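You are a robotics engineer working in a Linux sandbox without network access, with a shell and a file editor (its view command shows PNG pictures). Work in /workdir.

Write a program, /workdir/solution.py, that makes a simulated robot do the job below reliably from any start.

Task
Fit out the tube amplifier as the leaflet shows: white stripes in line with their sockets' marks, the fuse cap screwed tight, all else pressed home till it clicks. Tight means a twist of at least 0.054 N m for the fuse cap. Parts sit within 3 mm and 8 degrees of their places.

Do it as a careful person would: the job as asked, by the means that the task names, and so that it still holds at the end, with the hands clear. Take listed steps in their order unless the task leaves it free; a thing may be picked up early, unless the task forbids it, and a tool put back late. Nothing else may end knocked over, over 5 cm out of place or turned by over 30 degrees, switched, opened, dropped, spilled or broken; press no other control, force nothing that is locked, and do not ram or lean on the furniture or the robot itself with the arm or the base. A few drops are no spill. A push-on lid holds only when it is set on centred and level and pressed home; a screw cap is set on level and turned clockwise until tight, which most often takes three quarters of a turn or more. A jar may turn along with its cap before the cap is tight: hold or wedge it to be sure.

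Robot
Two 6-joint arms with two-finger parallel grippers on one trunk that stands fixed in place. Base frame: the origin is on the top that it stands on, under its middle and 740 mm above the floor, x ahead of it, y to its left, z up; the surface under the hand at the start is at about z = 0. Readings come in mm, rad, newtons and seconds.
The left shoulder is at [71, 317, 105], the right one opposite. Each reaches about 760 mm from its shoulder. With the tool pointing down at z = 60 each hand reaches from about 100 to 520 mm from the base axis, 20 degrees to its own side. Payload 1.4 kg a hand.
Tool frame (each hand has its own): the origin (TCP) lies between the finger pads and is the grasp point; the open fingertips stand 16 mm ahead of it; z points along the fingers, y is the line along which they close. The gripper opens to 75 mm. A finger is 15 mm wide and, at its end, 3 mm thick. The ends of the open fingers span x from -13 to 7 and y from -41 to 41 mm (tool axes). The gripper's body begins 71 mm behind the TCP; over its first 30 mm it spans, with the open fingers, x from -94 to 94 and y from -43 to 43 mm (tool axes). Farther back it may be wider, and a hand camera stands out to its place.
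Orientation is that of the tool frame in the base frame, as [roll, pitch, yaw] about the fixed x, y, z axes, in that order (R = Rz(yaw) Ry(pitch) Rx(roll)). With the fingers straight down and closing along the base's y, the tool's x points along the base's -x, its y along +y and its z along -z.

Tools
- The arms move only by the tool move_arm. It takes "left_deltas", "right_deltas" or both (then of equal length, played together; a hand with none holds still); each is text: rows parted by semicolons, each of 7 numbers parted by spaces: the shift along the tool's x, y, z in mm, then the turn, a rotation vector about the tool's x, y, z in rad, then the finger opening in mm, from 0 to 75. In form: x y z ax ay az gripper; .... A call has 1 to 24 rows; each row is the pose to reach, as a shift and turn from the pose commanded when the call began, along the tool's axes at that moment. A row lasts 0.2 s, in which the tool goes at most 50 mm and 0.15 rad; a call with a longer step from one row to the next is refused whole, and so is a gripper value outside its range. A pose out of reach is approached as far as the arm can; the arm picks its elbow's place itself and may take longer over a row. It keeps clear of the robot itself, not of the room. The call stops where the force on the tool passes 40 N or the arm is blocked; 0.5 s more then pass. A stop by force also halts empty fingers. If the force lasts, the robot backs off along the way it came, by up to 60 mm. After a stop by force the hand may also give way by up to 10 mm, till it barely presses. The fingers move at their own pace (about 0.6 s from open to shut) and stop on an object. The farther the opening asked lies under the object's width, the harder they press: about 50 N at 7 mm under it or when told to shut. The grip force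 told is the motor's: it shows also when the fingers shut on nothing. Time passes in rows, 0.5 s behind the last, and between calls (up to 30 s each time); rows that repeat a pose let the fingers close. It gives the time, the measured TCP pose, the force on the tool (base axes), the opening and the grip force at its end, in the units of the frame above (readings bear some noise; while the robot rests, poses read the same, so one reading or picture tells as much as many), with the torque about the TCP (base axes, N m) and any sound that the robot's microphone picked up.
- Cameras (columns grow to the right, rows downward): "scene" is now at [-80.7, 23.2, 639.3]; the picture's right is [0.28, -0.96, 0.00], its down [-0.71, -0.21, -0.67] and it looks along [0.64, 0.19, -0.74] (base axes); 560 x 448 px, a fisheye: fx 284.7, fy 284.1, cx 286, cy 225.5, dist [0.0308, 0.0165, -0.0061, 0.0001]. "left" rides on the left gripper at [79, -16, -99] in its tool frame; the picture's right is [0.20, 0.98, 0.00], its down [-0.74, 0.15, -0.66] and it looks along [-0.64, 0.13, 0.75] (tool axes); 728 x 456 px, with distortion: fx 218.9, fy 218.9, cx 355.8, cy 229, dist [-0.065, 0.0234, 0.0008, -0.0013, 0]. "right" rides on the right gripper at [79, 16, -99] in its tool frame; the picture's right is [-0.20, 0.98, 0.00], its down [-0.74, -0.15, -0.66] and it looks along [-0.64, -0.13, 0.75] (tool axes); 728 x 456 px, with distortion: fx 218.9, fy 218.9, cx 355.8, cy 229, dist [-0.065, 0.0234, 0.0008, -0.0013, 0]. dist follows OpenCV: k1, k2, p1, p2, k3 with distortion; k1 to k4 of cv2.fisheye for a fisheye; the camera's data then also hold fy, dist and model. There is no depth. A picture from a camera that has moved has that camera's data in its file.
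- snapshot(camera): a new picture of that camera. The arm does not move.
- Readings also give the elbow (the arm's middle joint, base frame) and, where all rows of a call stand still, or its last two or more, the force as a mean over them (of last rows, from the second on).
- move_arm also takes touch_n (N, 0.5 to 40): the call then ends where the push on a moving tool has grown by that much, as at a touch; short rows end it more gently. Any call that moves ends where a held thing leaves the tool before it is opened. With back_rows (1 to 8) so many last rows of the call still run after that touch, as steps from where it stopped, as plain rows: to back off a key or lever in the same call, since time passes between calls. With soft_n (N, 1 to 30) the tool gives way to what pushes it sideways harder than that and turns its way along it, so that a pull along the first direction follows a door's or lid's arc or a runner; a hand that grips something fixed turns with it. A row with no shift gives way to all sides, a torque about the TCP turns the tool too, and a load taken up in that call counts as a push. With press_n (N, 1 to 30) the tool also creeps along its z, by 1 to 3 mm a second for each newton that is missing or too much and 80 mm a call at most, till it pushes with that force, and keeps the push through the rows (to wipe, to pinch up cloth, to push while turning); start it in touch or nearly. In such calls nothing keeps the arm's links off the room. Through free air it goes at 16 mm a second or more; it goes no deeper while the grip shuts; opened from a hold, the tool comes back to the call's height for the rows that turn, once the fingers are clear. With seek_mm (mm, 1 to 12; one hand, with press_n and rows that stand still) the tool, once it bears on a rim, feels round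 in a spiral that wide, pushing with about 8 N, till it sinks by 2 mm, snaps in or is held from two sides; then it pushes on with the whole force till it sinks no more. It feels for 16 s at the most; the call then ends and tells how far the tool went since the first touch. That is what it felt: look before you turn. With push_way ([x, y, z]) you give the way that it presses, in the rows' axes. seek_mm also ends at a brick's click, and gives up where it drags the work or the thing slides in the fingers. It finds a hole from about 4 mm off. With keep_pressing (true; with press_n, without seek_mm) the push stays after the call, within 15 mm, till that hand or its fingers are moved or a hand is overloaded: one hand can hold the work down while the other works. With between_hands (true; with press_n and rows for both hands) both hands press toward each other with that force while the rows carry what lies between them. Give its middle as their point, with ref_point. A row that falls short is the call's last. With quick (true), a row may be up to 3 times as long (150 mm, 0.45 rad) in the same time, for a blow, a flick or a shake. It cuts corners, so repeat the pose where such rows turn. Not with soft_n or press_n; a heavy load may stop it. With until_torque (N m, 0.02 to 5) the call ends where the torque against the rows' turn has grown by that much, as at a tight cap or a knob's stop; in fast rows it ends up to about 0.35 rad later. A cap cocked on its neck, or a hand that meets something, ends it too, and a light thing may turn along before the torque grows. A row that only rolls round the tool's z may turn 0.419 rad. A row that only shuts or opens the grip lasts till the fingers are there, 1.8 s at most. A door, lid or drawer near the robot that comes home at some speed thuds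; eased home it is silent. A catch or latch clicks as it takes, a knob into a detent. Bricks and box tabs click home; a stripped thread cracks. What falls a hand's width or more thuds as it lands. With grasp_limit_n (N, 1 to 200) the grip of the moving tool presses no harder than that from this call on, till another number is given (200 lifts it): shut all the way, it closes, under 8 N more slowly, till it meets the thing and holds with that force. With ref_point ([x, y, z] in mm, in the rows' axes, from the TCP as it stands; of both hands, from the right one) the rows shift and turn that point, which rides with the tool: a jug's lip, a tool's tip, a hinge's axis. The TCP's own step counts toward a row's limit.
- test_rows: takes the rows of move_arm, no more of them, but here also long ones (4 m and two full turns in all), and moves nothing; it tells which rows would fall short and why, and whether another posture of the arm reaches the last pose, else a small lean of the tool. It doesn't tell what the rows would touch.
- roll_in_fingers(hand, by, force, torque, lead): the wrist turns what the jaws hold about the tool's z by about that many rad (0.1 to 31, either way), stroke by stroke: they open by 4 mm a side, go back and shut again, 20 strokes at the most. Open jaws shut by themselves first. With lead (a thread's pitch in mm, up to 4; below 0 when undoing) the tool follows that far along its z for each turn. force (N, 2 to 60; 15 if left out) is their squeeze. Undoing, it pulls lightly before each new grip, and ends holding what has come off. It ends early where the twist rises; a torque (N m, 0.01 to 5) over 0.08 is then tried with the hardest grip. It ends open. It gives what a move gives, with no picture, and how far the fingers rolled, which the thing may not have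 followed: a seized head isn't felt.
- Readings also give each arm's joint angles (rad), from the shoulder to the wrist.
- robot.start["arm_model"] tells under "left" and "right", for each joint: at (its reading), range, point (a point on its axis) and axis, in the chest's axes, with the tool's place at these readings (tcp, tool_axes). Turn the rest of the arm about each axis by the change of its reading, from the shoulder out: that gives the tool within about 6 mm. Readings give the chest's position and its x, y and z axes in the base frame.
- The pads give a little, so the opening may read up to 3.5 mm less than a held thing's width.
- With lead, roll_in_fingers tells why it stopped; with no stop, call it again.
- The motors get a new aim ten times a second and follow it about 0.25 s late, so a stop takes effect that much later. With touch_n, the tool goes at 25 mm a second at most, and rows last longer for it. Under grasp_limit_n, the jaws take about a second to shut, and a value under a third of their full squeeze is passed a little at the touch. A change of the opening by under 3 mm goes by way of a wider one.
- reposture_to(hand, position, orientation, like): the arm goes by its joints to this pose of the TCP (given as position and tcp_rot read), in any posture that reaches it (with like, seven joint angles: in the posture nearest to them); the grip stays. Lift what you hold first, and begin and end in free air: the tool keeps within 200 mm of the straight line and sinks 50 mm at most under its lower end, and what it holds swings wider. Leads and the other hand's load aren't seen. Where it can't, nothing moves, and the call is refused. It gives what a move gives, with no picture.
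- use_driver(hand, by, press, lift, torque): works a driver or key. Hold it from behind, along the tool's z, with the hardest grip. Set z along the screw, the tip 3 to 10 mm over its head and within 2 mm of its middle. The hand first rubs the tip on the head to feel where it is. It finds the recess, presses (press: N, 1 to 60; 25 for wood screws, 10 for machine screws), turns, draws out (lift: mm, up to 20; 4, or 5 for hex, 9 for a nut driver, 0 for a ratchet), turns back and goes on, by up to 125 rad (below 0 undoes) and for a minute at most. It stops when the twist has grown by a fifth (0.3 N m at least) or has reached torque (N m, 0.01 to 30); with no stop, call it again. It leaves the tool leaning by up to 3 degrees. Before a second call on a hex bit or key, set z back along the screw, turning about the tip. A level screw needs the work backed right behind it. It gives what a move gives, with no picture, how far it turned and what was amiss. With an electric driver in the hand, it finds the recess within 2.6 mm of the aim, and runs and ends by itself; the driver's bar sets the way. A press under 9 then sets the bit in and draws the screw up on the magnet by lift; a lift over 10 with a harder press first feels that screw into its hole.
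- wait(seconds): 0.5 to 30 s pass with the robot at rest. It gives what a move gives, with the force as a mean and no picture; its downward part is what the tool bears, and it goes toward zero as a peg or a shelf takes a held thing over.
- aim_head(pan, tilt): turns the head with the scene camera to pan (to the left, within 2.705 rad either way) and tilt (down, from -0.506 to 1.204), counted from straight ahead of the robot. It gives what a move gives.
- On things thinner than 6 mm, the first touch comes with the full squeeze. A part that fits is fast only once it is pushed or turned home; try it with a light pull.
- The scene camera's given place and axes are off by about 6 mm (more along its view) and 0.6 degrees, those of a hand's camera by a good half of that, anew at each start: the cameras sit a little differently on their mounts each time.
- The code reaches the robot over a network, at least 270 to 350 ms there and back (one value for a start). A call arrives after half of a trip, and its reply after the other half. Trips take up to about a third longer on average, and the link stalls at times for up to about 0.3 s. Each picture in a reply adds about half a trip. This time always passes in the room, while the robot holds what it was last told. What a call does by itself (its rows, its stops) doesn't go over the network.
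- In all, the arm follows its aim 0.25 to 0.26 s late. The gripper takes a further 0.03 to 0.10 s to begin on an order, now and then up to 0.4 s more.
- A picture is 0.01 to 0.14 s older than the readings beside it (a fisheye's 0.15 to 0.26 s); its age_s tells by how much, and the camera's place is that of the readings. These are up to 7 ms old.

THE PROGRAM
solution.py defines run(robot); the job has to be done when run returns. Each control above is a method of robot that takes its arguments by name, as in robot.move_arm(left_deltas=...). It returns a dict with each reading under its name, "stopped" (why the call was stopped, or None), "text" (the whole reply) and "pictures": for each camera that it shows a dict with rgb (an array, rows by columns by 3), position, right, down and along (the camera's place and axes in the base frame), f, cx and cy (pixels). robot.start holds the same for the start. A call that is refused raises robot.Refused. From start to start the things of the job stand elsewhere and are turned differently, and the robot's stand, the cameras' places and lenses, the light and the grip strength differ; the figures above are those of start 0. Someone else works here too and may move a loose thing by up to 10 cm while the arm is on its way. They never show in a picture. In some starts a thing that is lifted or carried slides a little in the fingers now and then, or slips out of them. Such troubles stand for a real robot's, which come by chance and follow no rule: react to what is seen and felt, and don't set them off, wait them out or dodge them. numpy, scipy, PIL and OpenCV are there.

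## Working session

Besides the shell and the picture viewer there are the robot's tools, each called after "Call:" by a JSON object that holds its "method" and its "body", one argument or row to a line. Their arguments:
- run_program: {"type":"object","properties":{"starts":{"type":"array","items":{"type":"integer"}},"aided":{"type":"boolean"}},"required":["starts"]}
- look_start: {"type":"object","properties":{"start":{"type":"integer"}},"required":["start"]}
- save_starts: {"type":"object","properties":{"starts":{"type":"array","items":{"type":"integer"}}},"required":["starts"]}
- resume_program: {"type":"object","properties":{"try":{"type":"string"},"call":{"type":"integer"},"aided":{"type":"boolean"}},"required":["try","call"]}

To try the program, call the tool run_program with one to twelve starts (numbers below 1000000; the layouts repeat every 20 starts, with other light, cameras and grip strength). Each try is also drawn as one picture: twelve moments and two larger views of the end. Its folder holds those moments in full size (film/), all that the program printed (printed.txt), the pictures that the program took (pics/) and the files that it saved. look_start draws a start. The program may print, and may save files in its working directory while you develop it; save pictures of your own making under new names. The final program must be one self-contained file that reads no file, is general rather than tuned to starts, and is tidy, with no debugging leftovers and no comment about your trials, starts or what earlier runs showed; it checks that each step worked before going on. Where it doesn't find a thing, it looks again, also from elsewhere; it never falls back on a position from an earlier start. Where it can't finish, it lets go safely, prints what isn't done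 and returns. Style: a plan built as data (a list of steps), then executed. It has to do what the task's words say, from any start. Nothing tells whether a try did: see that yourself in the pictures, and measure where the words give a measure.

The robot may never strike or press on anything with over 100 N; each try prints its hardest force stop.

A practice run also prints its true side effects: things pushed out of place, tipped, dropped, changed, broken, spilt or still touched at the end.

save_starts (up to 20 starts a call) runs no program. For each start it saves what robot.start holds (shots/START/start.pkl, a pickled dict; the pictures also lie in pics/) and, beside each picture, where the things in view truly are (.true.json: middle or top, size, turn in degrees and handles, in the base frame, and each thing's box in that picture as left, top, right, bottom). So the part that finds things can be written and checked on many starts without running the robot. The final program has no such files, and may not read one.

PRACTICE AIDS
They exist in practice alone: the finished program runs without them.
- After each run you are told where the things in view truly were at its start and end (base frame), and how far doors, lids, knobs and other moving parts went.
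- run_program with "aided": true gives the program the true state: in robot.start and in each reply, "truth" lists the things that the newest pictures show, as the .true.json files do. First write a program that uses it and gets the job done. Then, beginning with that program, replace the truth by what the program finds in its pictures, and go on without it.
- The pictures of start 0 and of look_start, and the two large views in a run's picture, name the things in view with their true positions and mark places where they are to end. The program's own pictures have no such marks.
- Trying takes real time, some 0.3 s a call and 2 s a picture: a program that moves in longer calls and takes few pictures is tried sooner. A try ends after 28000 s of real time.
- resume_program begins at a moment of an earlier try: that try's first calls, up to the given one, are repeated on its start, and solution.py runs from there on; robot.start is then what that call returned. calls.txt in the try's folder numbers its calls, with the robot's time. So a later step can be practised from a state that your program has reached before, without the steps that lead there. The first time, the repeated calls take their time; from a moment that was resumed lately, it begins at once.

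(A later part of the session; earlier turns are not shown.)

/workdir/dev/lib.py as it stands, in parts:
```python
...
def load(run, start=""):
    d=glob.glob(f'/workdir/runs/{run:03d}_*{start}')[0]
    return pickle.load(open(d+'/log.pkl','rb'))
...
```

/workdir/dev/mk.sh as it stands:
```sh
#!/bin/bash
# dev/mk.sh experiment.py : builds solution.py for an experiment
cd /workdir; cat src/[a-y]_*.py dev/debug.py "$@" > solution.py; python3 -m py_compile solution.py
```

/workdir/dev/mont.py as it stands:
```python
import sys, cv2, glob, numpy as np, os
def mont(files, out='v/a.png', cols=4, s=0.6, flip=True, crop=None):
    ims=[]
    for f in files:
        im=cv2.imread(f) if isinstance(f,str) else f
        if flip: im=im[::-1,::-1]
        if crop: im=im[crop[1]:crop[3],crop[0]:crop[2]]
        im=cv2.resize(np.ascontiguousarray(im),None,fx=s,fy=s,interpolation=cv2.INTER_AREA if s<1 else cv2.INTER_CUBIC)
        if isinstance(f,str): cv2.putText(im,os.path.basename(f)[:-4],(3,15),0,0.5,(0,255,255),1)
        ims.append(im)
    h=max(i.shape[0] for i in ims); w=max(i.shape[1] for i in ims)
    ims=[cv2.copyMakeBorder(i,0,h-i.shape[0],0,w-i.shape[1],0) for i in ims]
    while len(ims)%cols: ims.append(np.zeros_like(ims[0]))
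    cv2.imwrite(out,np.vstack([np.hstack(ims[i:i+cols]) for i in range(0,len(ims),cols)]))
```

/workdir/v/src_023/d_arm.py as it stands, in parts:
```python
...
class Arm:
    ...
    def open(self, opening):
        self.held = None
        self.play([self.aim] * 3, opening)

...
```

Call:
{"method": "run_program", "body": {
  "starts": [1012,1013,1014,1015,1016,1017,1018,1019,1020,1021,1022,1023],
  "aided": false
}}

```text
start 1012: the program ran to its end; ended at 1092 s after 509 calls; force stops 0; side effects: none; picture: runs/024_start1012/film.png
truly, at the start (base frame, mm): amplifier chassis middle [327.0, 175.0, 54.0], turned -81.0 degrees; glass fuse middle [260.0, 580.0, 24.0], turned -90.0 degrees; pilot bulb middle [260.0, 460.0, 22.0], turned -90.0 degrees; fuse cap middle [260.0, 520.0, 20.0], turned -90.0 degrees; pilot dome middle [260.0, 400.0, 27.0], turned -90.0 degrees; round control knob middle [271.0, -212.0, 18.0], turned -86.0 degrees; round control knob middle [276.0, -292.0, 18.0], turned -86.0 degrees; small tube middle [330.0, 560.0, 38.0], turned -90.0 degrees; small tube middle [330.0, 490.0, 38.0], turned -90.0 degrees; small tube middle [330.0, 420.0, 38.0], turned -90.0 degrees; tube shield middle [400.0, 560.0, 38.0], turned -90.0 degrees; tube shield middle [400.0, 490.0, 38.0], turned -90.0 degrees; tube shield middle [400.0, 420.0, 38.0], turned -90.0 degrees; rectifier tube middle [353.0, -162.0, 54.0], turned -51.0 degrees; can capacitor middle [357.0, -222.0, 54.0], turned -136.0 degrees; output tube middle [360.0, -276.0, 64.0], turned -111.0 degrees
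truly, at the end (base frame, mm): amplifier chassis middle [327.0, 175.0, 54.0], turned -81.0 degrees; fuse cap middle [250.0, 275.0, 72.0], turned -68.0 degrees; pilot dome middle [260.0, 210.0, 65.0], turned -132.0 degrees; round control knob middle [270.0, 146.0, 59.0], turned -41.0 degrees; round control knob middle [279.0, 87.0, 59.0], turned -111.0 degrees; tube shield middle [300.0, 287.0, 76.0], turned -131.0 degrees; tube shield middle [308.0, 236.0, 76.0], turned -171.0 degrees; tube shield middle [316.0, 185.0, 76.0], turned -133.0 degrees; rectifier tube middle [375.0, 213.0, 91.0], turned -82.0 degrees; can capacitor middle [384.0, 154.0, 91.0], turned -82.0 degrees; output tube middle [330.0, 130.0, 101.0], turned -81.0 degrees; output tube middle [332.0, 67.0, 101.0], turned -82.0 degrees; amplifier parts board middle [360.0, 490.0, 10.0], turned -90.0 degrees; amplifier parts board middle [358.0, -247.0, 11.0], turned -86.0 degrees; toaster browning dial middle [130.0, 832.0, 38.0], turned to 100.0 degrees (shut 0.0, open 250.0)
truly, parts that move: toaster browning dial turns from 0 (shut) to 250 (open) degrees: 100 at the start, 100 to 100 on the way, 100 at the end
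The amplifier is fitted out.

start 1013: the program ran to its end; ended at 1008 s after 494 calls; force stops 0; side effects: none; picture: runs/024_start1013/film.png
truly, at the start (base frame, mm): amplifier chassis middle [344.0, 152.0, 54.0], turned -88.0 degrees; glass fuse middle [260.0, 530.0, 24.0], turned -90.0 degrees; pilot bulb middle [260.0, 410.0, 22.0], turned -90.0 degrees; fuse cap middle [260.0, 470.0, 20.0], turned -90.0 degrees; pilot dome middle [260.0, 350.0, 27.0], turned -90.0 degrees; round control knob middle [261.0, -252.0, 18.0], turned -92.0 degrees; round control knob middle [258.0, -332.0, 18.0], turned -92.0 degrees; small tube middle [330.0, 510.0, 38.0], turned -90.0 degrees; small tube middle [330.0, 440.0, 38.0], turned -90.0 degrees; small tube middle [330.0, 370.0, 38.0], turned -90.0 degrees; tube shield middle [400.0, 510.0, 38.0], turned -90.0 degrees; tube shield middle [400.0, 440.0, 38.0], turned -90.0 degrees; tube shield middle [400.0, 370.0, 38.0], turned -90.0 degrees; rectifier tube middle [347.0, -209.0, 54.0], turned -57.0 degrees; can capacitor middle [345.0, -269.0, 54.0], turned -142.0 degrees; output tube middle [343.0, -324.0, 64.0], turned -117.0 degrees
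truly, at the end (base frame, mm): amplifier chassis middle [344.0, 152.0, 54.0], turned -88.0 degrees; fuse cap middle [278.0, 260.0, 72.0], turned -75.0 degrees; pilot dome middle [281.0, 195.0, 65.0], turned -127.0 degrees; round control knob middle [284.0, 130.0, 59.0], turned -37.0 degrees; round control knob middle [286.0, 70.0, 59.0], turned -70.0 degrees; tube shield middle [329.0, 267.0, 76.0], turned -127.0 degrees; tube shield middle [331.0, 215.0, 76.0], turned -168.0 degrees; tube shield middle [333.0, 163.0, 76.0], turned -127.0 degrees; rectifier tube middle [396.0, 184.0, 91.0], turned -89.0 degrees; can capacitor middle [398.0, 125.0, 91.0], turned -88.0 degrees; output tube middle [342.0, 107.0, 101.0], turned -87.0 degrees; output tube middle [336.0, 44.0, 101.0], turned -90.0 degrees; amplifier parts board middle [360.0, 440.0, 10.0], turned -90.0 degrees; amplifier parts board middle [344.0, -294.0, 11.0], turned -92.0 degrees; toaster browning dial middle [130.0, 782.0, 38.0], turned to 100.0 degrees (shut 0.0, open 250.0); toaster cancel button middle [70.0, 785.0, 38.0], slid to -0.0 (shut 0.0, open 2.0)
truly, parts that move: toaster browning dial turns from 0 (shut) to 250 (open) degrees: 100 at the start, 100 to 100 on the way, 100 at the end; toaster cancel button slides from 0 (shut) to 2 (open) mm: -0 at the start, -0 to -0 on the way, -0 at the end
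The amplifier is fitted out.

start 1014: the program ran to its end; ended at 1106 s after 535 calls; force stops 0; side effects: none; picture: runs/024_start1014/film.png
truly, at the start (base frame, mm): amplifier chassis middle [349.0, 157.0, 54.0], turned -106.0 degrees; glass fuse middle [260.0, 580.0, 24.0], turned -90.0 degrees; fuse cap middle [260.0, 520.0, 20.0], turned -90.0 degrees; pilot dome middle [260.0, 400.0, 27.0], turned -90.0 degrees; round control knob middle [260.0, -200.0, 18.0], turned -98.0 degrees; round control knob middle [248.0, -280.0, 18.0], turned -98.0 degrees; small tube middle [330.0, 560.0, 38.0], turned -90.0 degrees; small tube middle [330.0, 490.0, 38.0], turned -90.0 degrees; small tube middle [330.0, 420.0, 38.0], turned -90.0 degrees; tube shield middle [400.0, 560.0, 38.0], turned -90.0 degrees; tube shield middle [400.0, 490.0, 38.0], turned -90.0 degrees; tube shield middle [400.0, 420.0, 38.0], turned -90.0 degrees; rectifier tube middle [350.0, -168.0, 54.0], turned -63.0 degrees; can capacitor middle [342.0, -228.0, 54.0], turned -148.0 degrees; output tube middle [334.0, -282.0, 64.0], turned -123.0 degrees; output tube middle [325.0, -336.0, 64.0], turned -38.0 degrees
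truly, at the end (base frame, mm): amplifier chassis middle [349.0, 157.0, 54.0], turned -106.0 degrees; fuse cap middle [321.0, 280.0, 72.0], turned -63.0 degrees; pilot dome middle [303.0, 217.0, 65.0], turned -126.0 degrees; round control knob middle [285.0, 155.0, 59.0], turned -67.0 degrees; round control knob middle [268.0, 97.0, 59.0], turned -106.0 degrees; tube shield middle [371.0, 271.0, 76.0], turned -146.0 degrees; tube shield middle [357.0, 221.0, 76.0], turned -136.0 degrees; tube shield middle [342.0, 171.0, 76.0], turned -126.0 degrees; rectifier tube middle [408.0, 171.0, 91.0], turned -106.0 degrees; can capacitor middle [393.0, 113.0, 91.0], turned -107.0 degrees; output tube middle [213.0, -222.0, 27.0], turned 91.0 degrees; output tube middle [308.0, 57.0, 101.0], turned -106.0 degrees; amplifier parts board middle [360.0, 490.0, 10.0], turned -90.0 degrees; amplifier parts board middle [338.0, -252.0, 11.0], turned -98.0 degrees; toaster browning dial middle [130.0, 832.0, 38.0], turned to 100.0 degrees (shut 0.0, open 250.0)
truly, parts that move: toaster browning dial turns from 0 (shut) to 250 (open) degrees: 100 at the start, 100 to 100 on the way, 100 at the end
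output tube 2: stopped in row 10 (left hand): the held thing left the tool; the commanded pose is now the measured one
output tube 2: the right tray is not where it was
output tube 2: the output tube 2 is not to be found standing anywhere near
output tube 2: the output tube 2 is not to be found standing anywhere near
output tube 2: the output tube 2 is not to be found standing anywhere near
output tube 2: the output tube 2 is not to be found standing anywhere near
Giving up: the output tube 2 is not to be found standing anywhere near
Not done: output tube 2

start 1015: the program ran to its end; ended at 1086 s after 501 calls; force stops 0; side effects: none; picture: runs/024_start1015/film.png
truly, at the start (base frame, mm): amplifier chassis middle [321.0, 179.0, 54.0], turned -93.0 degrees; glass fuse middle [260.0, 580.0, 24.0], turned -90.0 degrees; fuse cap middle [260.0, 520.0, 20.0], turned -90.0 degrees; pilot dome middle [260.0, 400.0, 27.0], turned -90.0 degrees; round control knob middle [270.0, -199.0, 18.0], turned -88.0 degrees; round control knob middle [273.0, -279.0, 18.0], turned -88.0 degrees; small tube middle [330.0, 560.0, 38.0], turned -90.0 degrees; small tube middle [330.0, 490.0, 38.0], turned -90.0 degrees; small tube middle [330.0, 420.0, 38.0], turned -90.0 degrees; tube shield middle [400.0, 560.0, 38.0], turned -90.0 degrees; tube shield middle [400.0, 490.0, 38.0], turned -90.0 degrees; tube shield middle [400.0, 420.0, 38.0], turned -90.0 degrees; rectifier tube middle [354.0, -152.0, 54.0], turned -53.0 degrees; can capacitor middle [356.0, -212.0, 54.0], turned -138.0 degrees; output tube middle [357.0, -267.0, 64.0], turned -113.0 degrees; output tube middle [359.0, -322.0, 64.0], turned -28.0 degrees
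truly, at the end (base frame, mm): amplifier chassis middle [321.0, 179.0, 54.0], turned -93.0 degrees; fuse cap middle [265.0, 292.0, 72.0], turned -56.0 degrees; pilot dome middle [262.0, 227.0, 65.0], turned -133.0 degrees; round control knob middle [259.0, 162.0, 59.0], turned -53.0 degrees; round control knob middle [256.0, 102.0, 59.0], turned -53.0 degrees; tube shield middle [316.0, 295.0, 76.0], turned -132.0 degrees; tube shield middle [314.0, 243.0, 76.0], turned 178.0 degrees; tube shield middle [311.0, 191.0, 76.0], turned -133.0 degrees; rectifier tube middle [375.0, 207.0, 91.0], turned -93.0 degrees; can capacitor middle [373.0, 147.0, 91.0], turned -94.0 degrees; output tube middle [315.0, 135.0, 101.0], turned -92.0 degrees; output tube middle [304.0, 72.0, 101.0], turned -93.0 degrees; amplifier parts board middle [360.0, 490.0, 10.0], turned -90.0 degrees; amplifier parts board middle [357.0, -237.0, 11.0], turned -88.0 degrees; toaster browning dial middle [130.0, 832.0, 38.0], turned to 100.0 degrees (shut 0.0, open 250.0)
truly, parts that move: toaster browning dial turns from 0 (shut) to 250 (open) degrees: 100 at the start, 100 to 100 on the way, 100 at the end
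The amplifier is fitted out.

start 1016: the program ran to its end; ended at 1097 s after 526 calls; force stops 0; side effects: none; picture: runs/024_start1016/film.png
truly, at the start (base frame, mm): amplifier chassis middle [348.0, 158.0, 54.0], turned -107.0 degrees; glass fuse middle [260.0, 580.0, 24.0], turned -90.0 degrees; pilot bulb middle [260.0, 460.0, 22.0], turned -90.0 degrees; fuse cap middle [260.0, 520.0, 20.0], turned -90.0 degrees; pilot dome middle [260.0, 400.0, 27.0], turned -90.0 degrees; round control knob middle [262.0, -189.0, 18.0], turned -87.0 degrees; round control knob middle [266.0, -269.0, 18.0], turned -87.0 degrees; small tube middle [330.0, 560.0, 38.0], turned -90.0 degrees; small tube middle [330.0, 490.0, 38.0], turned -90.0 degrees; small tube middle [330.0, 420.0, 38.0], turned -90.0 degrees; tube shield middle [400.0, 560.0, 38.0], turned -90.0 degrees; tube shield middle [400.0, 490.0, 38.0], turned -90.0 degrees; tube shield middle [400.0, 420.0, 38.0], turned -90.0 degrees; rectifier tube middle [344.0, -140.0, 54.0], turned -52.0 degrees; can capacitor middle [347.0, -200.0, 54.0], turned -137.0 degrees; output tube middle [350.0, -255.0, 64.0], turned -112.0 degrees
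truly, at the end (base frame, mm): amplifier chassis middle [348.0, 158.0, 54.0], turned -107.0 degrees; fuse cap middle [321.0, 281.0, 72.0], turned -61.0 degrees; pilot dome middle [302.0, 218.0, 65.0], turned -137.0 degrees; round control knob middle [283.0, 156.0, 59.0], turned -47.0 degrees; round control knob middle [266.0, 99.0, 59.0], turned -106.0 degrees; tube shield middle [371.0, 271.0, 76.0], turned -147.0 degrees; tube shield middle [356.0, 221.0, 76.0], turned -136.0 degrees; tube shield middle [341.0, 171.0, 76.0], turned -127.0 degrees; rectifier tube middle [407.0, 171.0, 91.0], turned -107.0 degrees; can capacitor middle [391.0, 113.0, 91.0], turned -107.0 degrees; output tube middle [331.0, 116.0, 101.0], turned -105.0 degrees; output tube middle [305.0, 58.0, 101.0], turned -107.0 degrees; amplifier parts board middle [360.0, 490.0, 10.0], turned -90.0 degrees; amplifier parts board middle [349.0, -225.0, 11.0], turned -87.0 degrees; toaster browning dial middle [130.0, 832.0, 38.0], turned to 100.0 degrees (shut 0.0, open 250.0)
truly, parts that move: toaster browning dial turns from 0 (shut) to 250 (open) degrees: 100 at the start, 100 to 100 on the way, 100 at the end
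The amplifier is fitted out.

start 1017: the program ran to its end; ended at 1029 s after 492 calls; force stops 0; side effects: none; picture: runs/024_start1017/film.png
truly, at the start (base frame, mm): amplifier chassis middle [301.0, 163.0, 54.0], turned -114.0 degrees; glass fuse middle [202.0, 574.0, 24.0], turned -87.0 degrees; pilot bulb middle [209.0, 454.0, 22.0], turned -87.0 degrees; fuse cap middle [206.0, 514.0, 20.0], turned -87.0 degrees; pilot dome middle [212.0, 394.0, 27.0], turned -87.0 degrees; round control knob middle [216.0, -217.0, 18.0], turned -91.0 degrees; round control knob middle [214.0, -297.0, 18.0], turned -91.0 degrees; small tube middle [273.0, 558.0, 38.0], turned -87.0 degrees; small tube middle [277.0, 488.0, 38.0], turned -87.0 degrees; small tube middle [281.0, 418.0, 38.0], turned -87.0 degrees; tube shield middle [343.0, 562.0, 38.0], turned -87.0 degrees; tube shield middle [347.0, 492.0, 38.0], turned -87.0 degrees; tube shield middle [351.0, 422.0, 38.0], turned -87.0 degrees; rectifier tube middle [302.0, -174.0, 54.0], turned -56.0 degrees; can capacitor middle [301.0, -234.0, 54.0], turned -141.0 degrees; output tube middle [299.0, -289.0, 64.0], turned -117.0 degrees
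truly, at the end (base frame, mm): amplifier chassis middle [301.0, 163.0, 54.0], turned -114.0 degrees; fuse cap middle [291.0, 288.0, 72.0], turned -65.0 degrees; pilot dome middle [264.0, 229.0, 65.0], turned -134.0 degrees; round control knob middle [237.0, 170.0, 59.0], turned -55.0 degrees; round control knob middle [213.0, 115.0, 59.0], turned -104.0 degrees; tube shield middle [339.0, 272.0, 76.0], turned -94.0 degrees; tube shield middle [318.0, 224.0, 76.0], turned -94.0 degrees; tube shield middle [297.0, 177.0, 76.0], turned -135.0 degrees; rectifier tube middle [362.0, 169.0, 91.0], turned -115.0 degrees; can capacitor middle [338.0, 114.0, 91.0], turned -114.0 degrees; output tube middle [279.0, 123.0, 101.0], turned -113.0 degrees; output tube middle [246.0, 69.0, 101.0], turned -114.0 degrees; amplifier parts board middle [307.0, 490.0, 10.0], turned -87.0 degrees; amplifier parts board middle [300.0, -259.0, 11.0], turned -91.0 degrees; toaster browning dial middle [80.0, 832.0, 38.0], turned to 100.0 degrees (shut 0.0, open 250.0); toaster cancel button middle [20.0, 835.0, 38.0], slid to -0.0 (shut 0.0, open 2.0)
truly, parts that move: toaster browning dial turns from 0 (shut) to 250 (open) degrees: 100 at the start, 100 to 100 on the way, 100 at the end; toaster cancel button slides from 0 (shut) to 2 (open) mm: -0 at the start, -0 to -0 on the way, -0 at the end
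The amplifier is fitted out.

start 1018: the program ran to its end; ended at 1105 s after 531 calls; force stops 0; side effects: none; picture: runs/024_start1018/film.png
truly, at the start (base frame, mm): amplifier chassis middle [324.0, 183.0, 54.0], turned -110.0 degrees; glass fuse middle [210.0, 580.0, 24.0], turned -90.0 degrees; pilot bulb middle [210.0, 460.0, 22.0], turned -90.0 degrees; fuse cap middle [210.0, 520.0, 20.0], turned -90.0 degrees; pilot dome middle [210.0, 400.0, 27.0], turned -90.0 degrees; round control knob middle [219.0, -173.0, 18.0], turned -98.0 degrees; round control knob middle [207.0, -252.0, 18.0], turned -98.0 degrees; small tube middle [280.0, 560.0, 38.0], turned -90.0 degrees; small tube middle [280.0, 490.0, 38.0], turned -90.0 degrees; small tube middle [280.0, 420.0, 38.0], turned -90.0 degrees; tube shield middle [350.0, 560.0, 38.0], turned -90.0 degrees; tube shield middle [350.0, 490.0, 38.0], turned -90.0 degrees; tube shield middle [350.0, 420.0, 38.0], turned -90.0 degrees; rectifier tube middle [309.0, -140.0, 54.0], turned -63.0 degrees; can capacitor middle [301.0, -199.0, 54.0], turned -148.0 degrees; output tube middle [293.0, -254.0, 64.0], turned -123.0 degrees
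truly, at the end (base frame, mm): amplifier chassis middle [324.0, 183.0, 54.0], turned -110.0 degrees; fuse cap middle [304.0, 307.0, 72.0], turned -75.0 degrees; pilot dome middle [282.0, 246.0, 65.0], turned -130.0 degrees; round control knob middle [260.0, 185.0, 59.0], turned -40.0 degrees; round control knob middle [240.0, 128.0, 59.0], turned -70.0 degrees; tube shield middle [354.0, 295.0, 76.0], turned -89.0 degrees; tube shield middle [336.0, 246.0, 76.0], turned -149.0 degrees; tube shield middle [318.0, 197.0, 76.0], turned -130.0 degrees; rectifier tube middle [384.0, 193.0, 91.0], turned -110.0 degrees; can capacitor middle [365.0, 136.0, 91.0], turned -110.0 degrees; output tube middle [305.0, 142.0, 101.0], turned -109.0 degrees; output tube middle [276.0, 85.0, 101.0], turned -110.0 degrees; amplifier parts board middle [310.0, 490.0, 10.0], turned -90.0 degrees; amplifier parts board middle [297.0, -224.0, 11.0], turned -98.0 degrees; toaster browning dial middle [80.0, 832.0, 38.0], turned to 100.0 degrees (shut 0.0, open 250.0)
truly, parts that move: toaster browning dial turns from 0 (shut) to 250 (open) degrees: 100 at the start, 100 to 100 on the way, 100 at the end
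The amplifier is fitted out.

start 1019: the program ran to its end; ended at 1178 s after 558 calls; force stops 0; side effects: none; picture: runs/024_start1019/film.png
truly, at the start (base frame, mm): amplifier chassis middle [367.0, 157.0, 54.0], turned -76.0 degrees; glass fuse middle [260.0, 580.0, 24.0], turned -90.0 degrees; fuse cap middle [260.0, 520.0, 20.0], turned -90.0 degrees; pilot dome middle [260.0, 400.0, 27.0], turned -90.0 degrees; round control knob middle [278.0, -183.0, 18.0], turned -90.0 degrees; round control knob middle [279.0, -263.0, 18.0], turned -90.0 degrees; small tube middle [330.0, 560.0, 38.0], turned -90.0 degrees; small tube middle [330.0, 490.0, 38.0], turned -90.0 degrees; small tube middle [330.0, 420.0, 38.0], turned -90.0 degrees; tube shield middle [400.0, 560.0, 38.0], turned -90.0 degrees; tube shield middle [400.0, 490.0, 38.0], turned -90.0 degrees; tube shield middle [400.0, 420.0, 38.0], turned -90.0 degrees; rectifier tube middle [363.0, -138.0, 54.0], turned -55.0 degrees; can capacitor middle [363.0, -198.0, 54.0], turned -140.0 degrees; output tube middle [364.0, -253.0, 64.0], turned -115.0 degrees; output tube middle [364.0, -308.0, 64.0], turned -30.0 degrees
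truly, at the end (base frame, mm): amplifier chassis middle [367.0, 157.0, 54.0], turned -76.0 degrees; fuse cap middle [280.0, 249.0, 72.0], turned -75.0 degrees; pilot dome middle [296.0, 186.0, 65.0], turned -136.0 degrees; round control knob middle [313.0, 123.0, 59.0], turned -46.0 degrees; round control knob middle [327.0, 64.0, 59.0], turned -116.0 degrees; tube shield middle [329.0, 266.0, 76.0], turned -165.0 degrees; tube shield middle [341.0, 216.0, 76.0], turned -176.0 degrees; tube shield middle [354.0, 165.0, 76.0], turned -136.0 degrees; rectifier tube middle [411.0, 199.0, 91.0], turned -76.0 degrees; can capacitor middle [426.0, 141.0, 91.0], turned -76.0 degrees; output tube middle [374.0, 112.0, 101.0], turned -74.0 degrees; output tube middle [382.0, 49.0, 101.0], turned -76.0 degrees; amplifier parts board middle [360.0, 490.0, 10.0], turned -90.0 degrees; amplifier parts board middle [364.0, -223.0, 11.0], turned -90.0 degrees; toaster browning dial middle [130.0, 832.0, 38.0], turned to 100.0 degrees (shut 0.0, open 250.0)
truly, parts that move: toaster browning dial turns from 0 (shut) to 250 (open) degrees: 100 at the start, 100 to 100 on the way, 100 at the end
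The amplifier is fitted out.

start 1020: the program ran to its end; ended at 1060 s after 501 calls; force stops 0; side effects: none; picture: runs/024_start1020/film.png
truly, at the start (base frame, mm): amplifier chassis middle [326.0, 152.0, 54.0], turned -90.0 degrees; glass fuse middle [273.0, 583.0, 24.0], turned -93.0 degrees; pilot bulb middle [267.0, 463.0, 22.0], turned -93.0 degrees; fuse cap middle [270.0, 523.0, 20.0], turned -93.0 degrees; pilot dome middle [263.0, 403.0, 27.0], turned -93.0 degrees; round control knob middle [274.0, -190.0, 18.0], turned -98.0 degrees; round control knob middle [262.0, -269.0, 18.0], turned -98.0 degrees; small tube middle [342.0, 559.0, 38.0], turned -93.0 degrees; small tube middle [338.0, 489.0, 38.0], turned -93.0 degrees; small tube middle [334.0, 419.0, 38.0], turned -93.0 degrees; tube shield middle [412.0, 555.0, 38.0], turned -93.0 degrees; tube shield middle [408.0, 485.0, 38.0], turned -93.0 degrees; tube shield middle [404.0, 415.0, 38.0], turned -93.0 degrees; rectifier tube middle [365.0, -157.0, 54.0], turned -63.0 degrees; can capacitor middle [356.0, -217.0, 54.0], turned -148.0 degrees; output tube middle [348.0, -271.0, 64.0], turned -123.0 degrees
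truly, at the end (base frame, mm): amplifier chassis middle [326.0, 152.0, 54.0], turned -90.0 degrees; fuse cap middle [265.0, 262.0, 72.0], turned -67.0 degrees; pilot dome middle [265.0, 197.0, 65.0], turned -140.0 degrees; round control knob middle [265.0, 132.0, 59.0], turned -41.0 degrees; round control knob middle [264.0, 72.0, 59.0], turned -110.0 degrees; tube shield middle [316.0, 267.0, 76.0], turned -140.0 degrees; tube shield middle [316.0, 215.0, 76.0], turned 180.0 degrees; tube shield middle [316.0, 163.0, 76.0], turned -140.0 degrees; rectifier tube middle [379.0, 182.0, 91.0], turned -91.0 degrees; can capacitor middle [379.0, 122.0, 91.0], turned -91.0 degrees; output tube middle [322.0, 107.0, 101.0], turned -90.0 degrees; output tube middle [313.0, 44.0, 101.0], turned -91.0 degrees; amplifier parts board middle [368.0, 487.0, 10.0], turned -93.0 degrees; amplifier parts board middle [352.0, -241.0, 11.0], turned -98.0 degrees; toaster cancel button middle [70.0, 835.0, 38.0], slid to -0.0 (shut 0.0, open 2.0)
truly, parts that move: toaster cancel button slides from 0 (shut) to 2 (open) mm: -0 at the start, -0 to -0 on the way, -0 at the end
The amplifier is fitted out.

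start 1021: the program ran to its end; ended at 1061 s after 507 calls; force stops 0; side effects: none; picture: runs/024_start1021/film.png
truly, at the start (base frame, mm): amplifier chassis middle [300.0, 167.0, 54.0], turned -96.0 degrees; glass fuse middle [238.0, 585.0, 24.0], turned -101.0 degrees; pilot bulb middle [215.0, 467.0, 22.0], turned -101.0 degrees; fuse cap middle [227.0, 526.0, 20.0], turned -101.0 degrees; pilot dome middle [204.0, 408.0, 27.0], turned -101.0 degrees; round control knob middle [212.0, -194.0, 18.0], turned -89.0 degrees; round control knob middle [214.0, -274.0, 18.0], turned -89.0 degrees; small tube middle [303.0, 552.0, 38.0], turned -101.0 degrees; small tube middle [290.0, 483.0, 38.0], turned -101.0 degrees; small tube middle [276.0, 415.0, 38.0], turned -101.0 degrees; tube shield middle [372.0, 539.0, 38.0], turned -101.0 degrees; tube shield middle [358.0, 470.0, 38.0], turned -101.0 degrees; tube shield middle [345.0, 401.0, 38.0], turned -101.0 degrees; rectifier tube middle [297.0, -148.0, 54.0], turned -54.0 degrees; can capacitor middle [298.0, -208.0, 54.0], turned -139.0 degrees; output tube middle [298.0, -263.0, 64.0], turned -114.0 degrees
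truly, at the end (base frame, mm): amplifier chassis middle [300.0, 167.0, 54.0], turned -96.0 degrees; fuse cap middle [252.0, 283.0, 72.0], turned -111.0 degrees; pilot dome middle [245.0, 218.0, 65.0], turned -157.0 degrees; round control knob middle [238.0, 154.0, 59.0], turned -47.0 degrees; round control knob middle [231.0, 94.0, 59.0], turned -106.0 degrees; tube shield middle [303.0, 282.0, 76.0], turned -148.0 degrees; tube shield middle [298.0, 231.0, 76.0], turned 163.0 degrees; tube shield middle [292.0, 179.0, 76.0], turned -156.0 degrees; rectifier tube middle [356.0, 191.0, 91.0], turned -96.0 degrees; can capacitor middle [351.0, 131.0, 92.0], turned -97.0 degrees; output tube middle [291.0, 123.0, 101.0], turned -95.0 degrees; output tube middle [276.0, 61.0, 101.0], turned -97.0 degrees; amplifier parts board middle [319.0, 478.0, 10.0], turned -101.0 degrees; amplifier parts board middle [298.0, -233.0, 11.0], turned -89.0 degrees; toaster browning dial middle [80.0, 832.0, 38.0], turned to 100.0 degrees (shut 0.0, open 250.0)
truly, parts that move: toaster browning dial turns from 0 (shut) to 250 (open) degrees: 100 at the start, 100 to 100 on the way, 100 at the end
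The amplifier is fitted out.

start 1022: the program ran to its end; ended at 1012 s after 495 calls; force stops 0; side effects: none; picture: runs/024_start1022/film.png
truly, at the start (base frame, mm): amplifier chassis middle [315.0, 152.0, 54.0], turned -80.0 degrees; glass fuse middle [201.0, 570.0, 24.0], turned -89.0 degrees; pilot bulb middle [203.0, 450.0, 22.0], turned -89.0 degrees; fuse cap middle [202.0, 510.0, 20.0], turned -89.0 degrees; pilot dome middle [204.0, 390.0, 27.0], turned -89.0 degrees; round control knob middle [211.0, -193.0, 18.0], turned -89.0 degrees; round control knob middle [212.0, -273.0, 18.0], turned -89.0 degrees; small tube middle [272.0, 551.0, 38.0], turned -89.0 degrees; small tube middle [273.0, 481.0, 38.0], turned -89.0 degrees; small tube middle [274.0, 411.0, 38.0], turned -89.0 degrees; tube shield middle [342.0, 552.0, 38.0], turned -89.0 degrees; tube shield middle [343.0, 482.0, 38.0], turned -89.0 degrees; tube shield middle [344.0, 412.0, 38.0], turned -89.0 degrees; rectifier tube middle [295.0, -147.0, 54.0], turned -54.0 degrees; can capacitor middle [296.0, -207.0, 54.0], turned -139.0 degrees; output tube middle [297.0, -262.0, 64.0], turned -114.0 degrees
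truly, at the end (base frame, mm): amplifier chassis middle [315.0, 152.0, 54.0], turned -80.0 degrees; fuse cap middle [236.0, 250.0, 72.0], turned -76.0 degrees; pilot dome middle [247.0, 186.0, 65.0], turned 170.0 degrees; round control knob middle [258.0, 122.0, 59.0], turned -51.0 degrees; round control knob middle [269.0, 62.0, 59.0], turned -110.0 degrees; tube shield middle [285.0, 263.0, 76.0], turned -169.0 degrees; tube shield middle [294.0, 212.0, 76.0], turned -170.0 degrees; tube shield middle [303.0, 161.0, 76.0], turned -153.0 degrees; rectifier tube middle [362.0, 191.0, 91.0], turned -81.0 degrees; can capacitor middle [373.0, 132.0, 91.0], turned -81.0 degrees; output tube middle [319.0, 107.0, 101.0], turned -79.0 degrees; output tube middle [322.0, 43.0, 101.0], turned -81.0 degrees; amplifier parts board middle [303.0, 482.0, 10.0], turned -89.0 degrees; amplifier parts board middle [296.0, -232.0, 11.0], turned -89.0 degrees; toaster browning dial middle [80.0, 832.0, 38.0], turned to 100.0 degrees (shut 0.0, open 250.0)
truly, parts that move: toaster browning dial turns from 0 (shut) to 250 (open) degrees: 100 at the start, 100 to 100 on the way, 100 at the end
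The amplifier is fitted out.

start 1023: the program ran to its end; ended at 1259 s after 558 calls; force stops 0; side effects: none; picture: runs/024_start1023/film.png
truly, at the start (base frame, mm): amplifier chassis middle [374.0, 175.0, 54.0], turned -77.0 degrees; glass fuse middle [269.0, 581.0, 24.0], turned -92.0 degrees; fuse cap middle [267.0, 521.0, 20.0], turned -92.0 degrees; pilot dome middle [263.0, 401.0, 27.0], turned -92.0 degrees; round control knob middle [269.0, -191.0, 18.0], turned -89.0 degrees; round control knob middle [270.0, -271.0, 18.0], turned -89.0 degrees; small tube middle [338.0, 559.0, 38.0], turned -92.0 degrees; small tube middle [336.0, 489.0, 38.0], turned -92.0 degrees; small tube middle [334.0, 419.0, 38.0], turned -92.0 degrees; tube shield middle [408.0, 557.0, 38.0], turned -92.0 degrees; tube shield middle [406.0, 487.0, 38.0], turned -92.0 degrees; tube shield middle [404.0, 417.0, 38.0], turned -92.0 degrees; rectifier tube middle [354.0, -145.0, 54.0], turned -54.0 degrees; can capacitor middle [354.0, -205.0, 54.0], turned -139.0 degrees; output tube middle [355.0, -260.0, 64.0], turned -114.0 degrees; output tube middle [355.0, -315.0, 64.0], turned -29.0 degrees
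truly, at the end (base frame, mm): amplifier chassis middle [374.0, 175.0, 54.0], turned -77.0 degrees; fuse cap middle [291.0, 269.0, 72.0], turned -63.0 degrees; pilot dome middle [305.0, 205.0, 65.0], turned -128.0 degrees; round control knob middle [319.0, 142.0, 59.0], turned -38.0 degrees; round control knob middle [332.0, 83.0, 59.0], turned -117.0 degrees; tube shield middle [339.0, 285.0, 76.0], turned -167.0 degrees; tube shield middle [351.0, 234.0, 76.0], turned -168.0 degrees; tube shield middle [362.0, 183.0, 76.0], turned -138.0 degrees; rectifier tube middle [419.0, 215.0, 91.0], turned -78.0 degrees; can capacitor middle [432.0, 157.0, 91.0], turned -78.0 degrees; output tube middle [380.0, 130.0, 101.0], turned -76.0 degrees; output tube middle [386.0, 67.0, 101.0], turned -78.0 degrees; amplifier parts board middle [366.0, 488.0, 10.0], turned -92.0 degrees; amplifier parts board middle [355.0, -230.0, 11.0], turned -89.0 degrees; toaster browning dial middle [130.0, 832.0, 38.0], turned to 100.0 degrees (shut 0.0, open 250.0)
truly, parts that move: toaster browning dial turns from 0 (shut) to 250 (open) degrees: 100 at the start, 100 to 100 on the way, 100 at the end
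capacitor: the right tray is not where it was
The amplifier is fitted out.
```

View /workdir/runs/024_start1014/film.png

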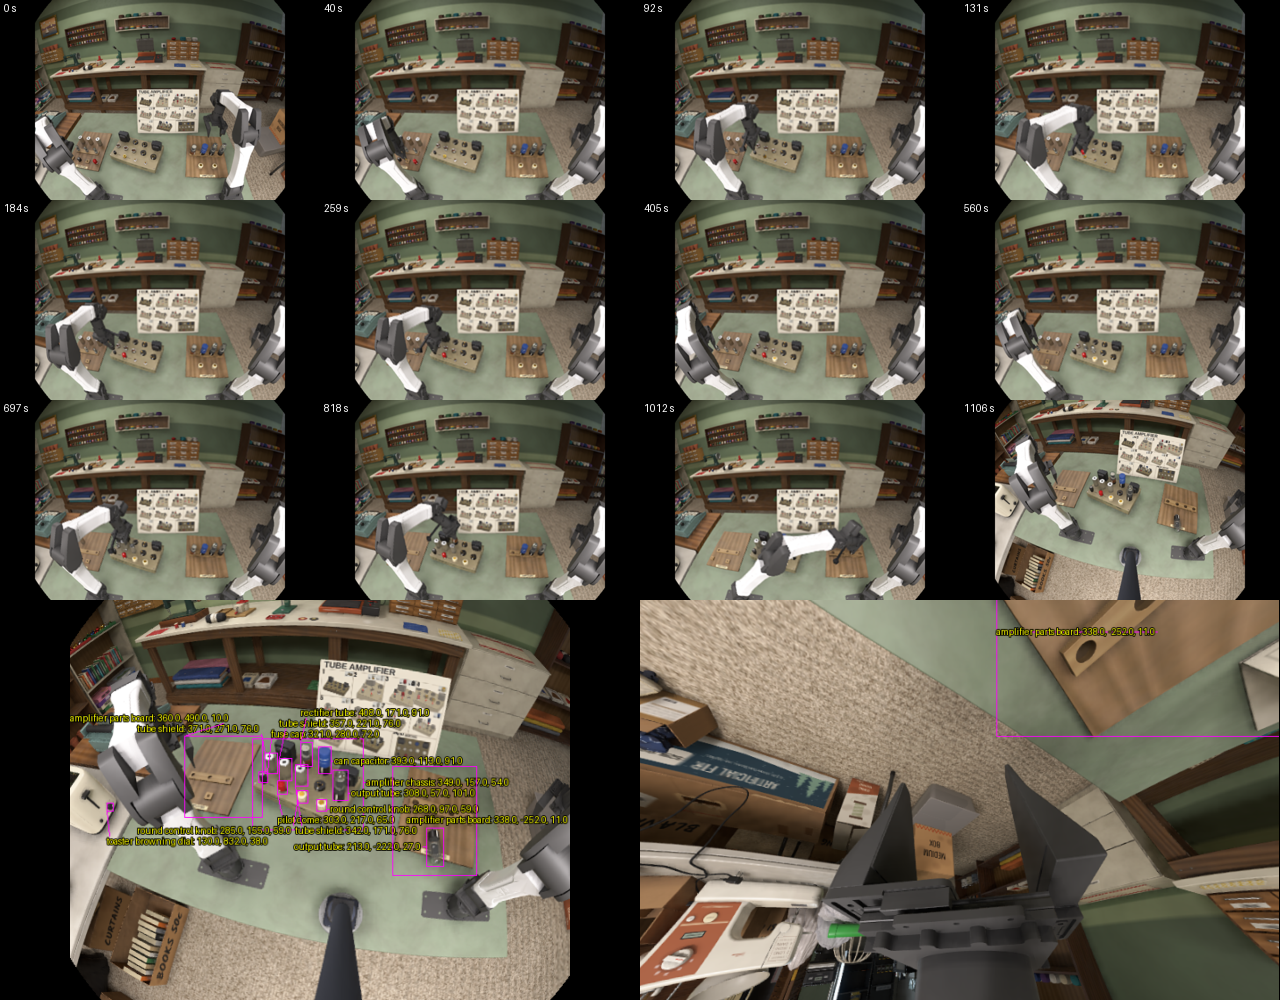

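```bash
cd /workdir; cp solution.py v/solution_024.py; tail -62 runs/024_start1014/calls.txt | cut -c1-200; ls runs/024_start1014/pics | tail -70 | grep png | tr '\n' ' '
```

```text
474 977.6 s move_arm
475 980.6 s move_arm
476 980.9 s snapshot
477 987.4 s move_arm
478 989.1 s move_arm
479 994.8 s move_arm
480 998.4 s move_arm
481 998.7 s snapshot
482 1003.5 s move_arm
483 1003.9 s snapshot
484 1006.9 s move_arm
485 1008.9 s move_arm
486 1009.3 s snapshot
487 1011.9 s move_arm
488 1014.7 s move_arm
489 1016.3 s move_arm
490 1018.1 s move_arm
491 1018.5 s snapshot
492 1019.0 s snapshot
493 1020.4 s reposture_to
494 1026.1 s move_arm
495 1029.0 s move_arm
496 1030.6 s move_arm
497 1032.2 s aim_head
498 1032.5 s snapshot
499 1039.2 s move_arm
500 1040.3 s move_arm
501 1040.6 s snapshot
502 1043.7 s move_arm
503 1044.0 s snapshot
504 1048.0 s move_arm
505 1048.3 s snapshot
506 1051.3 s move_arm
507 1051.7 s snapshot
508 1053.8 s move_arm
509 1054.1 s snapshot
510 1057.0 s move_arm
511 1057.3 s snapshot
512 1061.2 s move_arm
513 1061.4 s snapshot
514 1064.5 s move_arm
515 1064.9 s snapshot
516 1068.6 s move_arm
517 1070.5 s move_arm
518 1070.8 s snapshot
519 1073.7 s move_arm
520 1074.0 s snapshot
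521 1078.0 s move_arm
522 1078.3 s snapshot
523 1081.4 s move_arm
524 1081.7 s snapshot
525 1085.4 s move_arm
526 1087.3 s move_arm
527 1087.6 s snapshot
528 1090.5 s move_arm
529 1090.9 s snapshot
530 1094.9 s move_arm
531 1095.2 s snapshot
532 1098.3 s move_arm
533 1098.7 s snapshot
534 1105.1 s move_arm
535 1106.1 s move_arm
472_left.png 475_left.png 480_left.png 484_left.png 488_left.png 500_left.png 504_right.png 506_right.png 508_right.png 512_right.png 516_right.png 520_right.png 532_right.png 537_left.png 539_left.png 542_left.png 548_left.png 549_left.png 555_scene.png 558_left.png 560_left.png 562_left.png 564_left.png 566_left.png 568_left.png 570_left.png 572_left.png 575_left.png 577_left.png 579_left.png 581_left.png 585_left.png 587_left.png 589_left.png 591_left.png 
```

```bash
cd /workdir; python3 - <<'EOF'
exec(open('dev/mont.py').read())
d='runs/024_start1014/pics/'
mont([d+f+'.png' for f in ['537_left','539_left','542_left','548_left','549_left','558_left','560_left','562_left','564_left']], 'v/a.png', cols=3, s=.75)
EOF
cat runs/024_start1014/printed.txt | head
```

```text
output tube 2: stopped in row 10 (left hand): the held thing left the tool; the commanded pose is now the measured one
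output tube 2: the right tray is not where it was
output tube 2: the output tube 2 is not to be found standing anywhere near
output tube 2: the output tube 2 is not to be found standing anywhere near
output tube 2: the output tube 2 is not to be found standing anywhere near
output tube 2: the output tube 2 is not to be found standing anywhere near
Giving up: the output tube 2 is not to be found standing anywhere near
Not done: output tube 2
```

View /workdir/v/a.png

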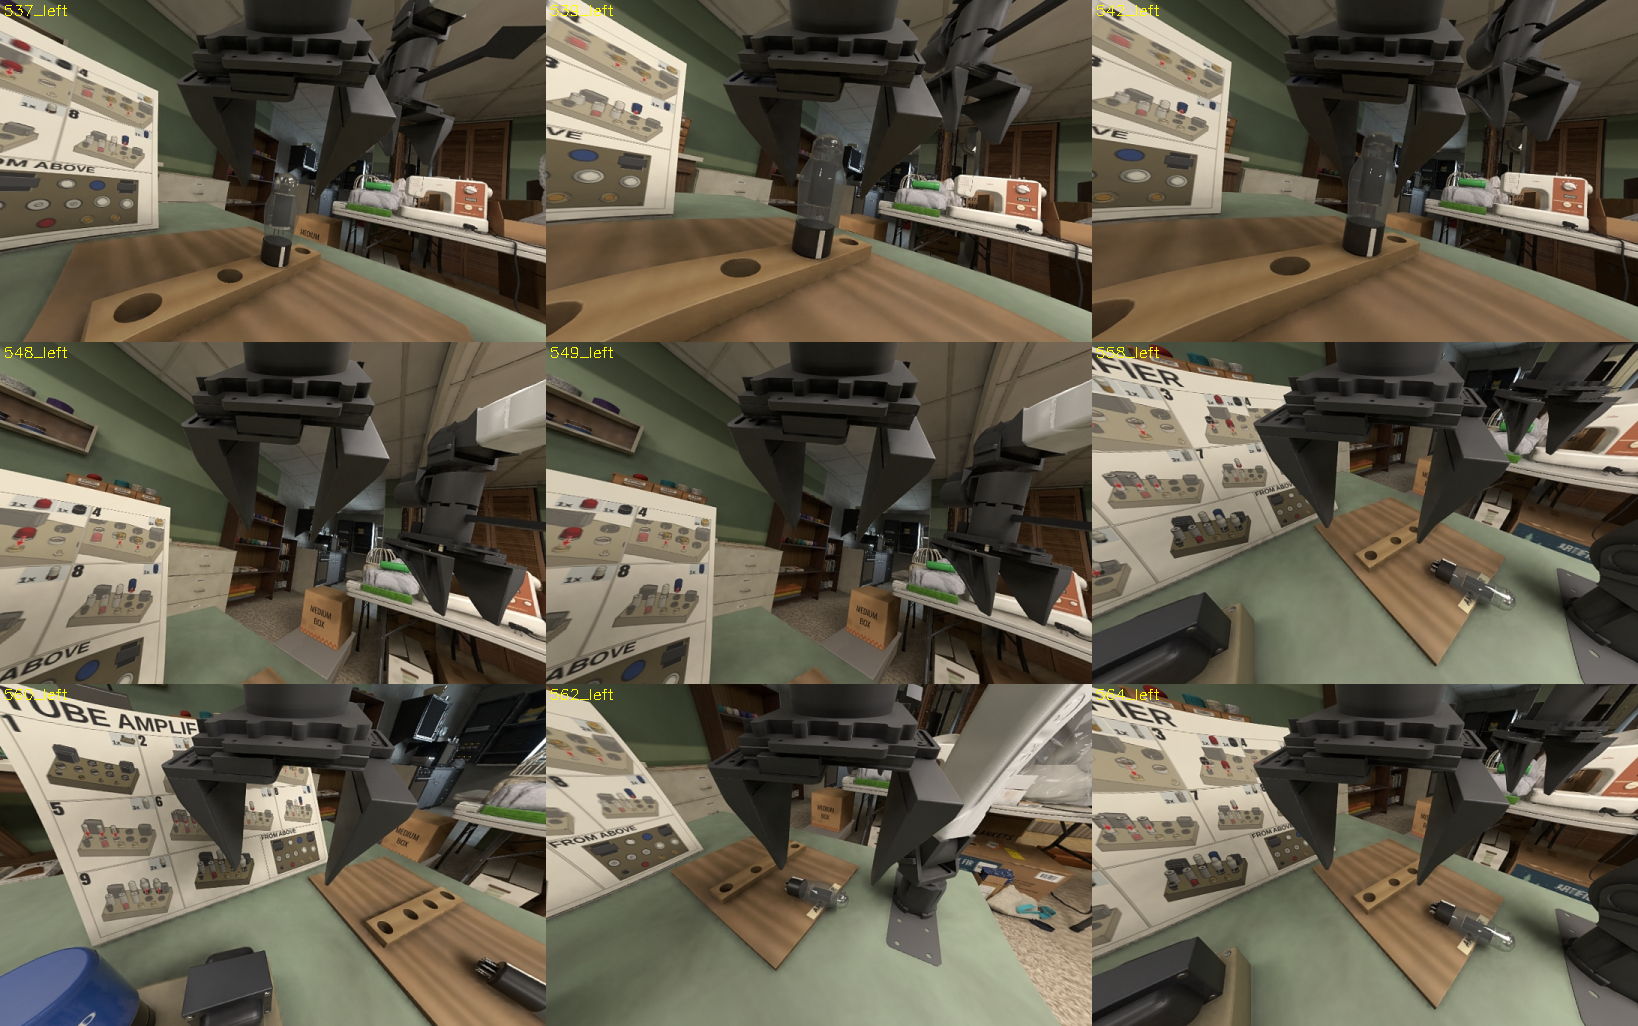

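```bash
cd /workdir; dev/mk.sh; python3 - <<'EOF'
import pickle, numpy as np
s=pickle.load(open('shots/14/start.pkl','rb'))
m=s['arm_model']['left']
for k in m: print(k, np.round(m[k],2).tolist())
EOF
```

```text
at [-0.99, 0.03, 0.0, 1.8, 1.3, 1.58, -0.99]
range [[-2.58, 3.02], [-1.54, 2.06], [0.0, 0.0], [0.03, 3.05], [-1.54, 1.54], [0.03, 3.11], [-2.06, 2.06]]
point [[60.0, 300.0, -40.9], [71.0, 316.7, 0.0], [71.0, 316.7, 0.0], [75.8, 323.9, 263.9], [214.7, 534.3, 257.5], [236.8, 567.7, 183.8], [214.9, 535.2, 148.2]]
axis [[0.0, 0.0, -1.0], [-0.83, 0.55, 0.0], [0.0, 0.0, 0.0], [-0.83, 0.55, 0.0], [-0.83, 0.55, 0.0], [0.55, 0.83, 0.01], [0.0, -0.01, 1.0]]Traceback (most recent call last):
  File "<stdin>", line 4, in <module>
    return _wrapfunc(a, 'round', decimals=decimals, out=out)
    return _wrapit(obj, method, *args, **kwds)
    result = getattr(arr, method)(*args, **kwds)
numpy._core._exceptions._UFuncOutputCastingError: Cannot cast ufunc 'multiply' output from dtype('float64') to dtype('bool') with casting rule 'same_kind'
```

Call:
{"method": "run_program", "body": {
  "starts": [1014,1023],
  "aided": true
}}

```text
start 1014: the program ran to its end; ended at 1080 s after 514 calls; force stops 0; side effects: none; picture: runs/025_start1014/film.png
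truly, at the start (base frame, mm): amplifier chassis middle [349.0, 157.0, 54.0], turned -106.0 degrees; glass fuse middle [260.0, 580.0, 24.0], turned -90.0 degrees; fuse cap middle [260.0, 520.0, 20.0], turned -90.0 degrees; pilot dome middle [260.0, 400.0, 27.0], turned -90.0 degrees; round control knob middle [260.0, -200.0, 18.0], turned -98.0 degrees; round control knob middle [248.0, -280.0, 18.0], turned -98.0 degrees; small tube middle [330.0, 560.0, 38.0], turned -90.0 degrees; small tube middle [330.0, 490.0, 38.0], turned -90.0 degrees; small tube middle [330.0, 420.0, 38.0], turned -90.0 degrees; tube shield middle [400.0, 560.0, 38.0], turned -90.0 degrees; tube shield middle [400.0, 490.0, 38.0], turned -90.0 degrees; tube shield middle [400.0, 420.0, 38.0], turned -90.0 degrees; rectifier tube middle [350.0, -168.0, 54.0], turned -63.0 degrees; can capacitor middle [342.0, -228.0, 54.0], turned -148.0 degrees; output tube middle [334.0, -282.0, 64.0], turned -123.0 degrees; output tube middle [325.0, -336.0, 64.0], turned -38.0 degrees
truly, at the end (base frame, mm): amplifier chassis middle [349.0, 157.0, 54.0], turned -106.0 degrees; fuse cap middle [321.0, 280.0, 72.0], turned -64.0 degrees; pilot dome middle [303.0, 217.0, 65.0], turned -126.0 degrees; round control knob middle [285.0, 155.0, 59.0], turned -67.0 degrees; round control knob middle [268.0, 97.0, 59.0], turned -106.0 degrees; tube shield middle [371.0, 271.0, 76.0], turned -138.0 degrees; tube shield middle [357.0, 221.0, 76.0], turned -136.0 degrees; tube shield middle [342.0, 171.0, 76.0], turned -127.0 degrees; rectifier tube middle [408.0, 171.0, 91.0], turned -107.0 degrees; can capacitor middle [392.0, 114.0, 91.0], turned -107.0 degrees; output tube middle [333.0, 115.0, 101.0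], turned -106.0 degrees; output tube middle [308.0, 57.0, 101.0], turned -106.0 degrees; amplifier parts board middle [360.0, 490.0, 10.0], turned -90.0 degrees; amplifier parts board middle [338.0, -252.0, 11.0], turned -98.0 degrees; toaster browning dial middle [130.0, 832.0, 38.0], turned to 100.0 degrees (shut 0.0, open 250.0); toaster cancel button middle [70.0, 835.0, 38.0], slid to -0.0 (shut 0.0, open 2.0)
truly, parts that move: toaster browning dial turns from 0 (shut) to 250 (open) degrees: 100 at the start, 100 to 100 on the way, 100 at the end; toaster cancel button slides from 0 (shut) to 2 (open) mm: -0 at the start, -0 to -0 on the way, -0 at the end
The amplifier is fitted out.
ended at 514 1080.3

start 1023: the program ran to its end; ended at 1166 s after 524 calls; force stops 0; side effects: none; picture: runs/025_start1023/film.png
truly, at the start (base frame, mm): amplifier chassis middle [374.0, 175.0, 54.0], turned -77.0 degrees; glass fuse middle [269.0, 581.0, 24.0], turned -92.0 degrees; fuse cap middle [267.0, 521.0, 20.0], turned -92.0 degrees; pilot dome middle [263.0, 401.0, 27.0], turned -92.0 degrees; round control knob middle [269.0, -191.0, 18.0], turned -89.0 degrees; round control knob middle [270.0, -271.0, 18.0], turned -89.0 degrees; small tube middle [338.0, 559.0, 38.0], turned -92.0 degrees; small tube middle [336.0, 489.0, 38.0], turned -92.0 degrees; small tube middle [334.0, 419.0, 38.0], turned -92.0 degrees; tube shield middle [408.0, 557.0, 38.0], turned -92.0 degrees; tube shield middle [406.0, 487.0, 38.0], turned -92.0 degrees; tube shield middle [404.0, 417.0, 38.0], turned -92.0 degrees; rectifier tube middle [354.0, -145.0, 54.0], turned -54.0 degrees; can capacitor middle [354.0, -205.0, 54.0], turned -139.0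 degrees; output tube middle [355.0, -260.0, 64.0], turned -114.0 degrees; output tube middle [355.0, -315.0, 64.0], turned -29.0 degrees
truly, at the end (base frame, mm): amplifier chassis middle [374.0, 175.0, 54.0], turned -77.0 degrees; fuse cap middle [291.0, 269.0, 72.0], turned -63.0 degrees; pilot dome middle [305.0, 205.0, 65.0], turned -128.0 degrees; round control knob middle [319.0, 142.0, 59.0], turned -38.0 degrees; round control knob middle [332.0, 83.0, 59.0], turned -117.0 degrees; tube shield middle [339.0, 285.0, 76.0], turned -167.0 degrees; tube shield middle [351.0, 234.0, 76.0], turned -168.0 degrees; tube shield middle [362.0, 183.0, 76.0], turned -138.0 degrees; rectifier tube middle [419.0, 215.0, 91.0], turned -78.0 degrees; can capacitor middle [433.0, 157.0, 91.0], turned -77.0 degrees; output tube middle [380.0, 130.0, 101.0], turned -77.0 degrees; output tube middle [386.0, 67.0, 101.0], turned -78.0 degrees; amplifier parts board middle [366.0, 488.0, 10.0], turned -92.0 degrees; amplifier parts board middle [355.0, -230.0, 11.0], turned -89.0 degrees; toaster browning dial middle [130.0, 832.0, 38.0], turned to 100.0 degrees (shut 0.0, open 250.0); toaster cancel button middle [70.0, 835.0, 38.0], slid to -0.0 (shut 0.0, open 2.0)
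truly, parts that move: toaster browning dial turns from 0 (shut) to 250 (open) degrees: 100 at the start, 100 to 100 on the way, 100 at the end; toaster cancel button slides from 0 (shut) to 2 (open) mm: -0 at the start, -0 to -0 on the way, -0 at the end
The amplifier is fitted out.
ended at 524 1166.0
```

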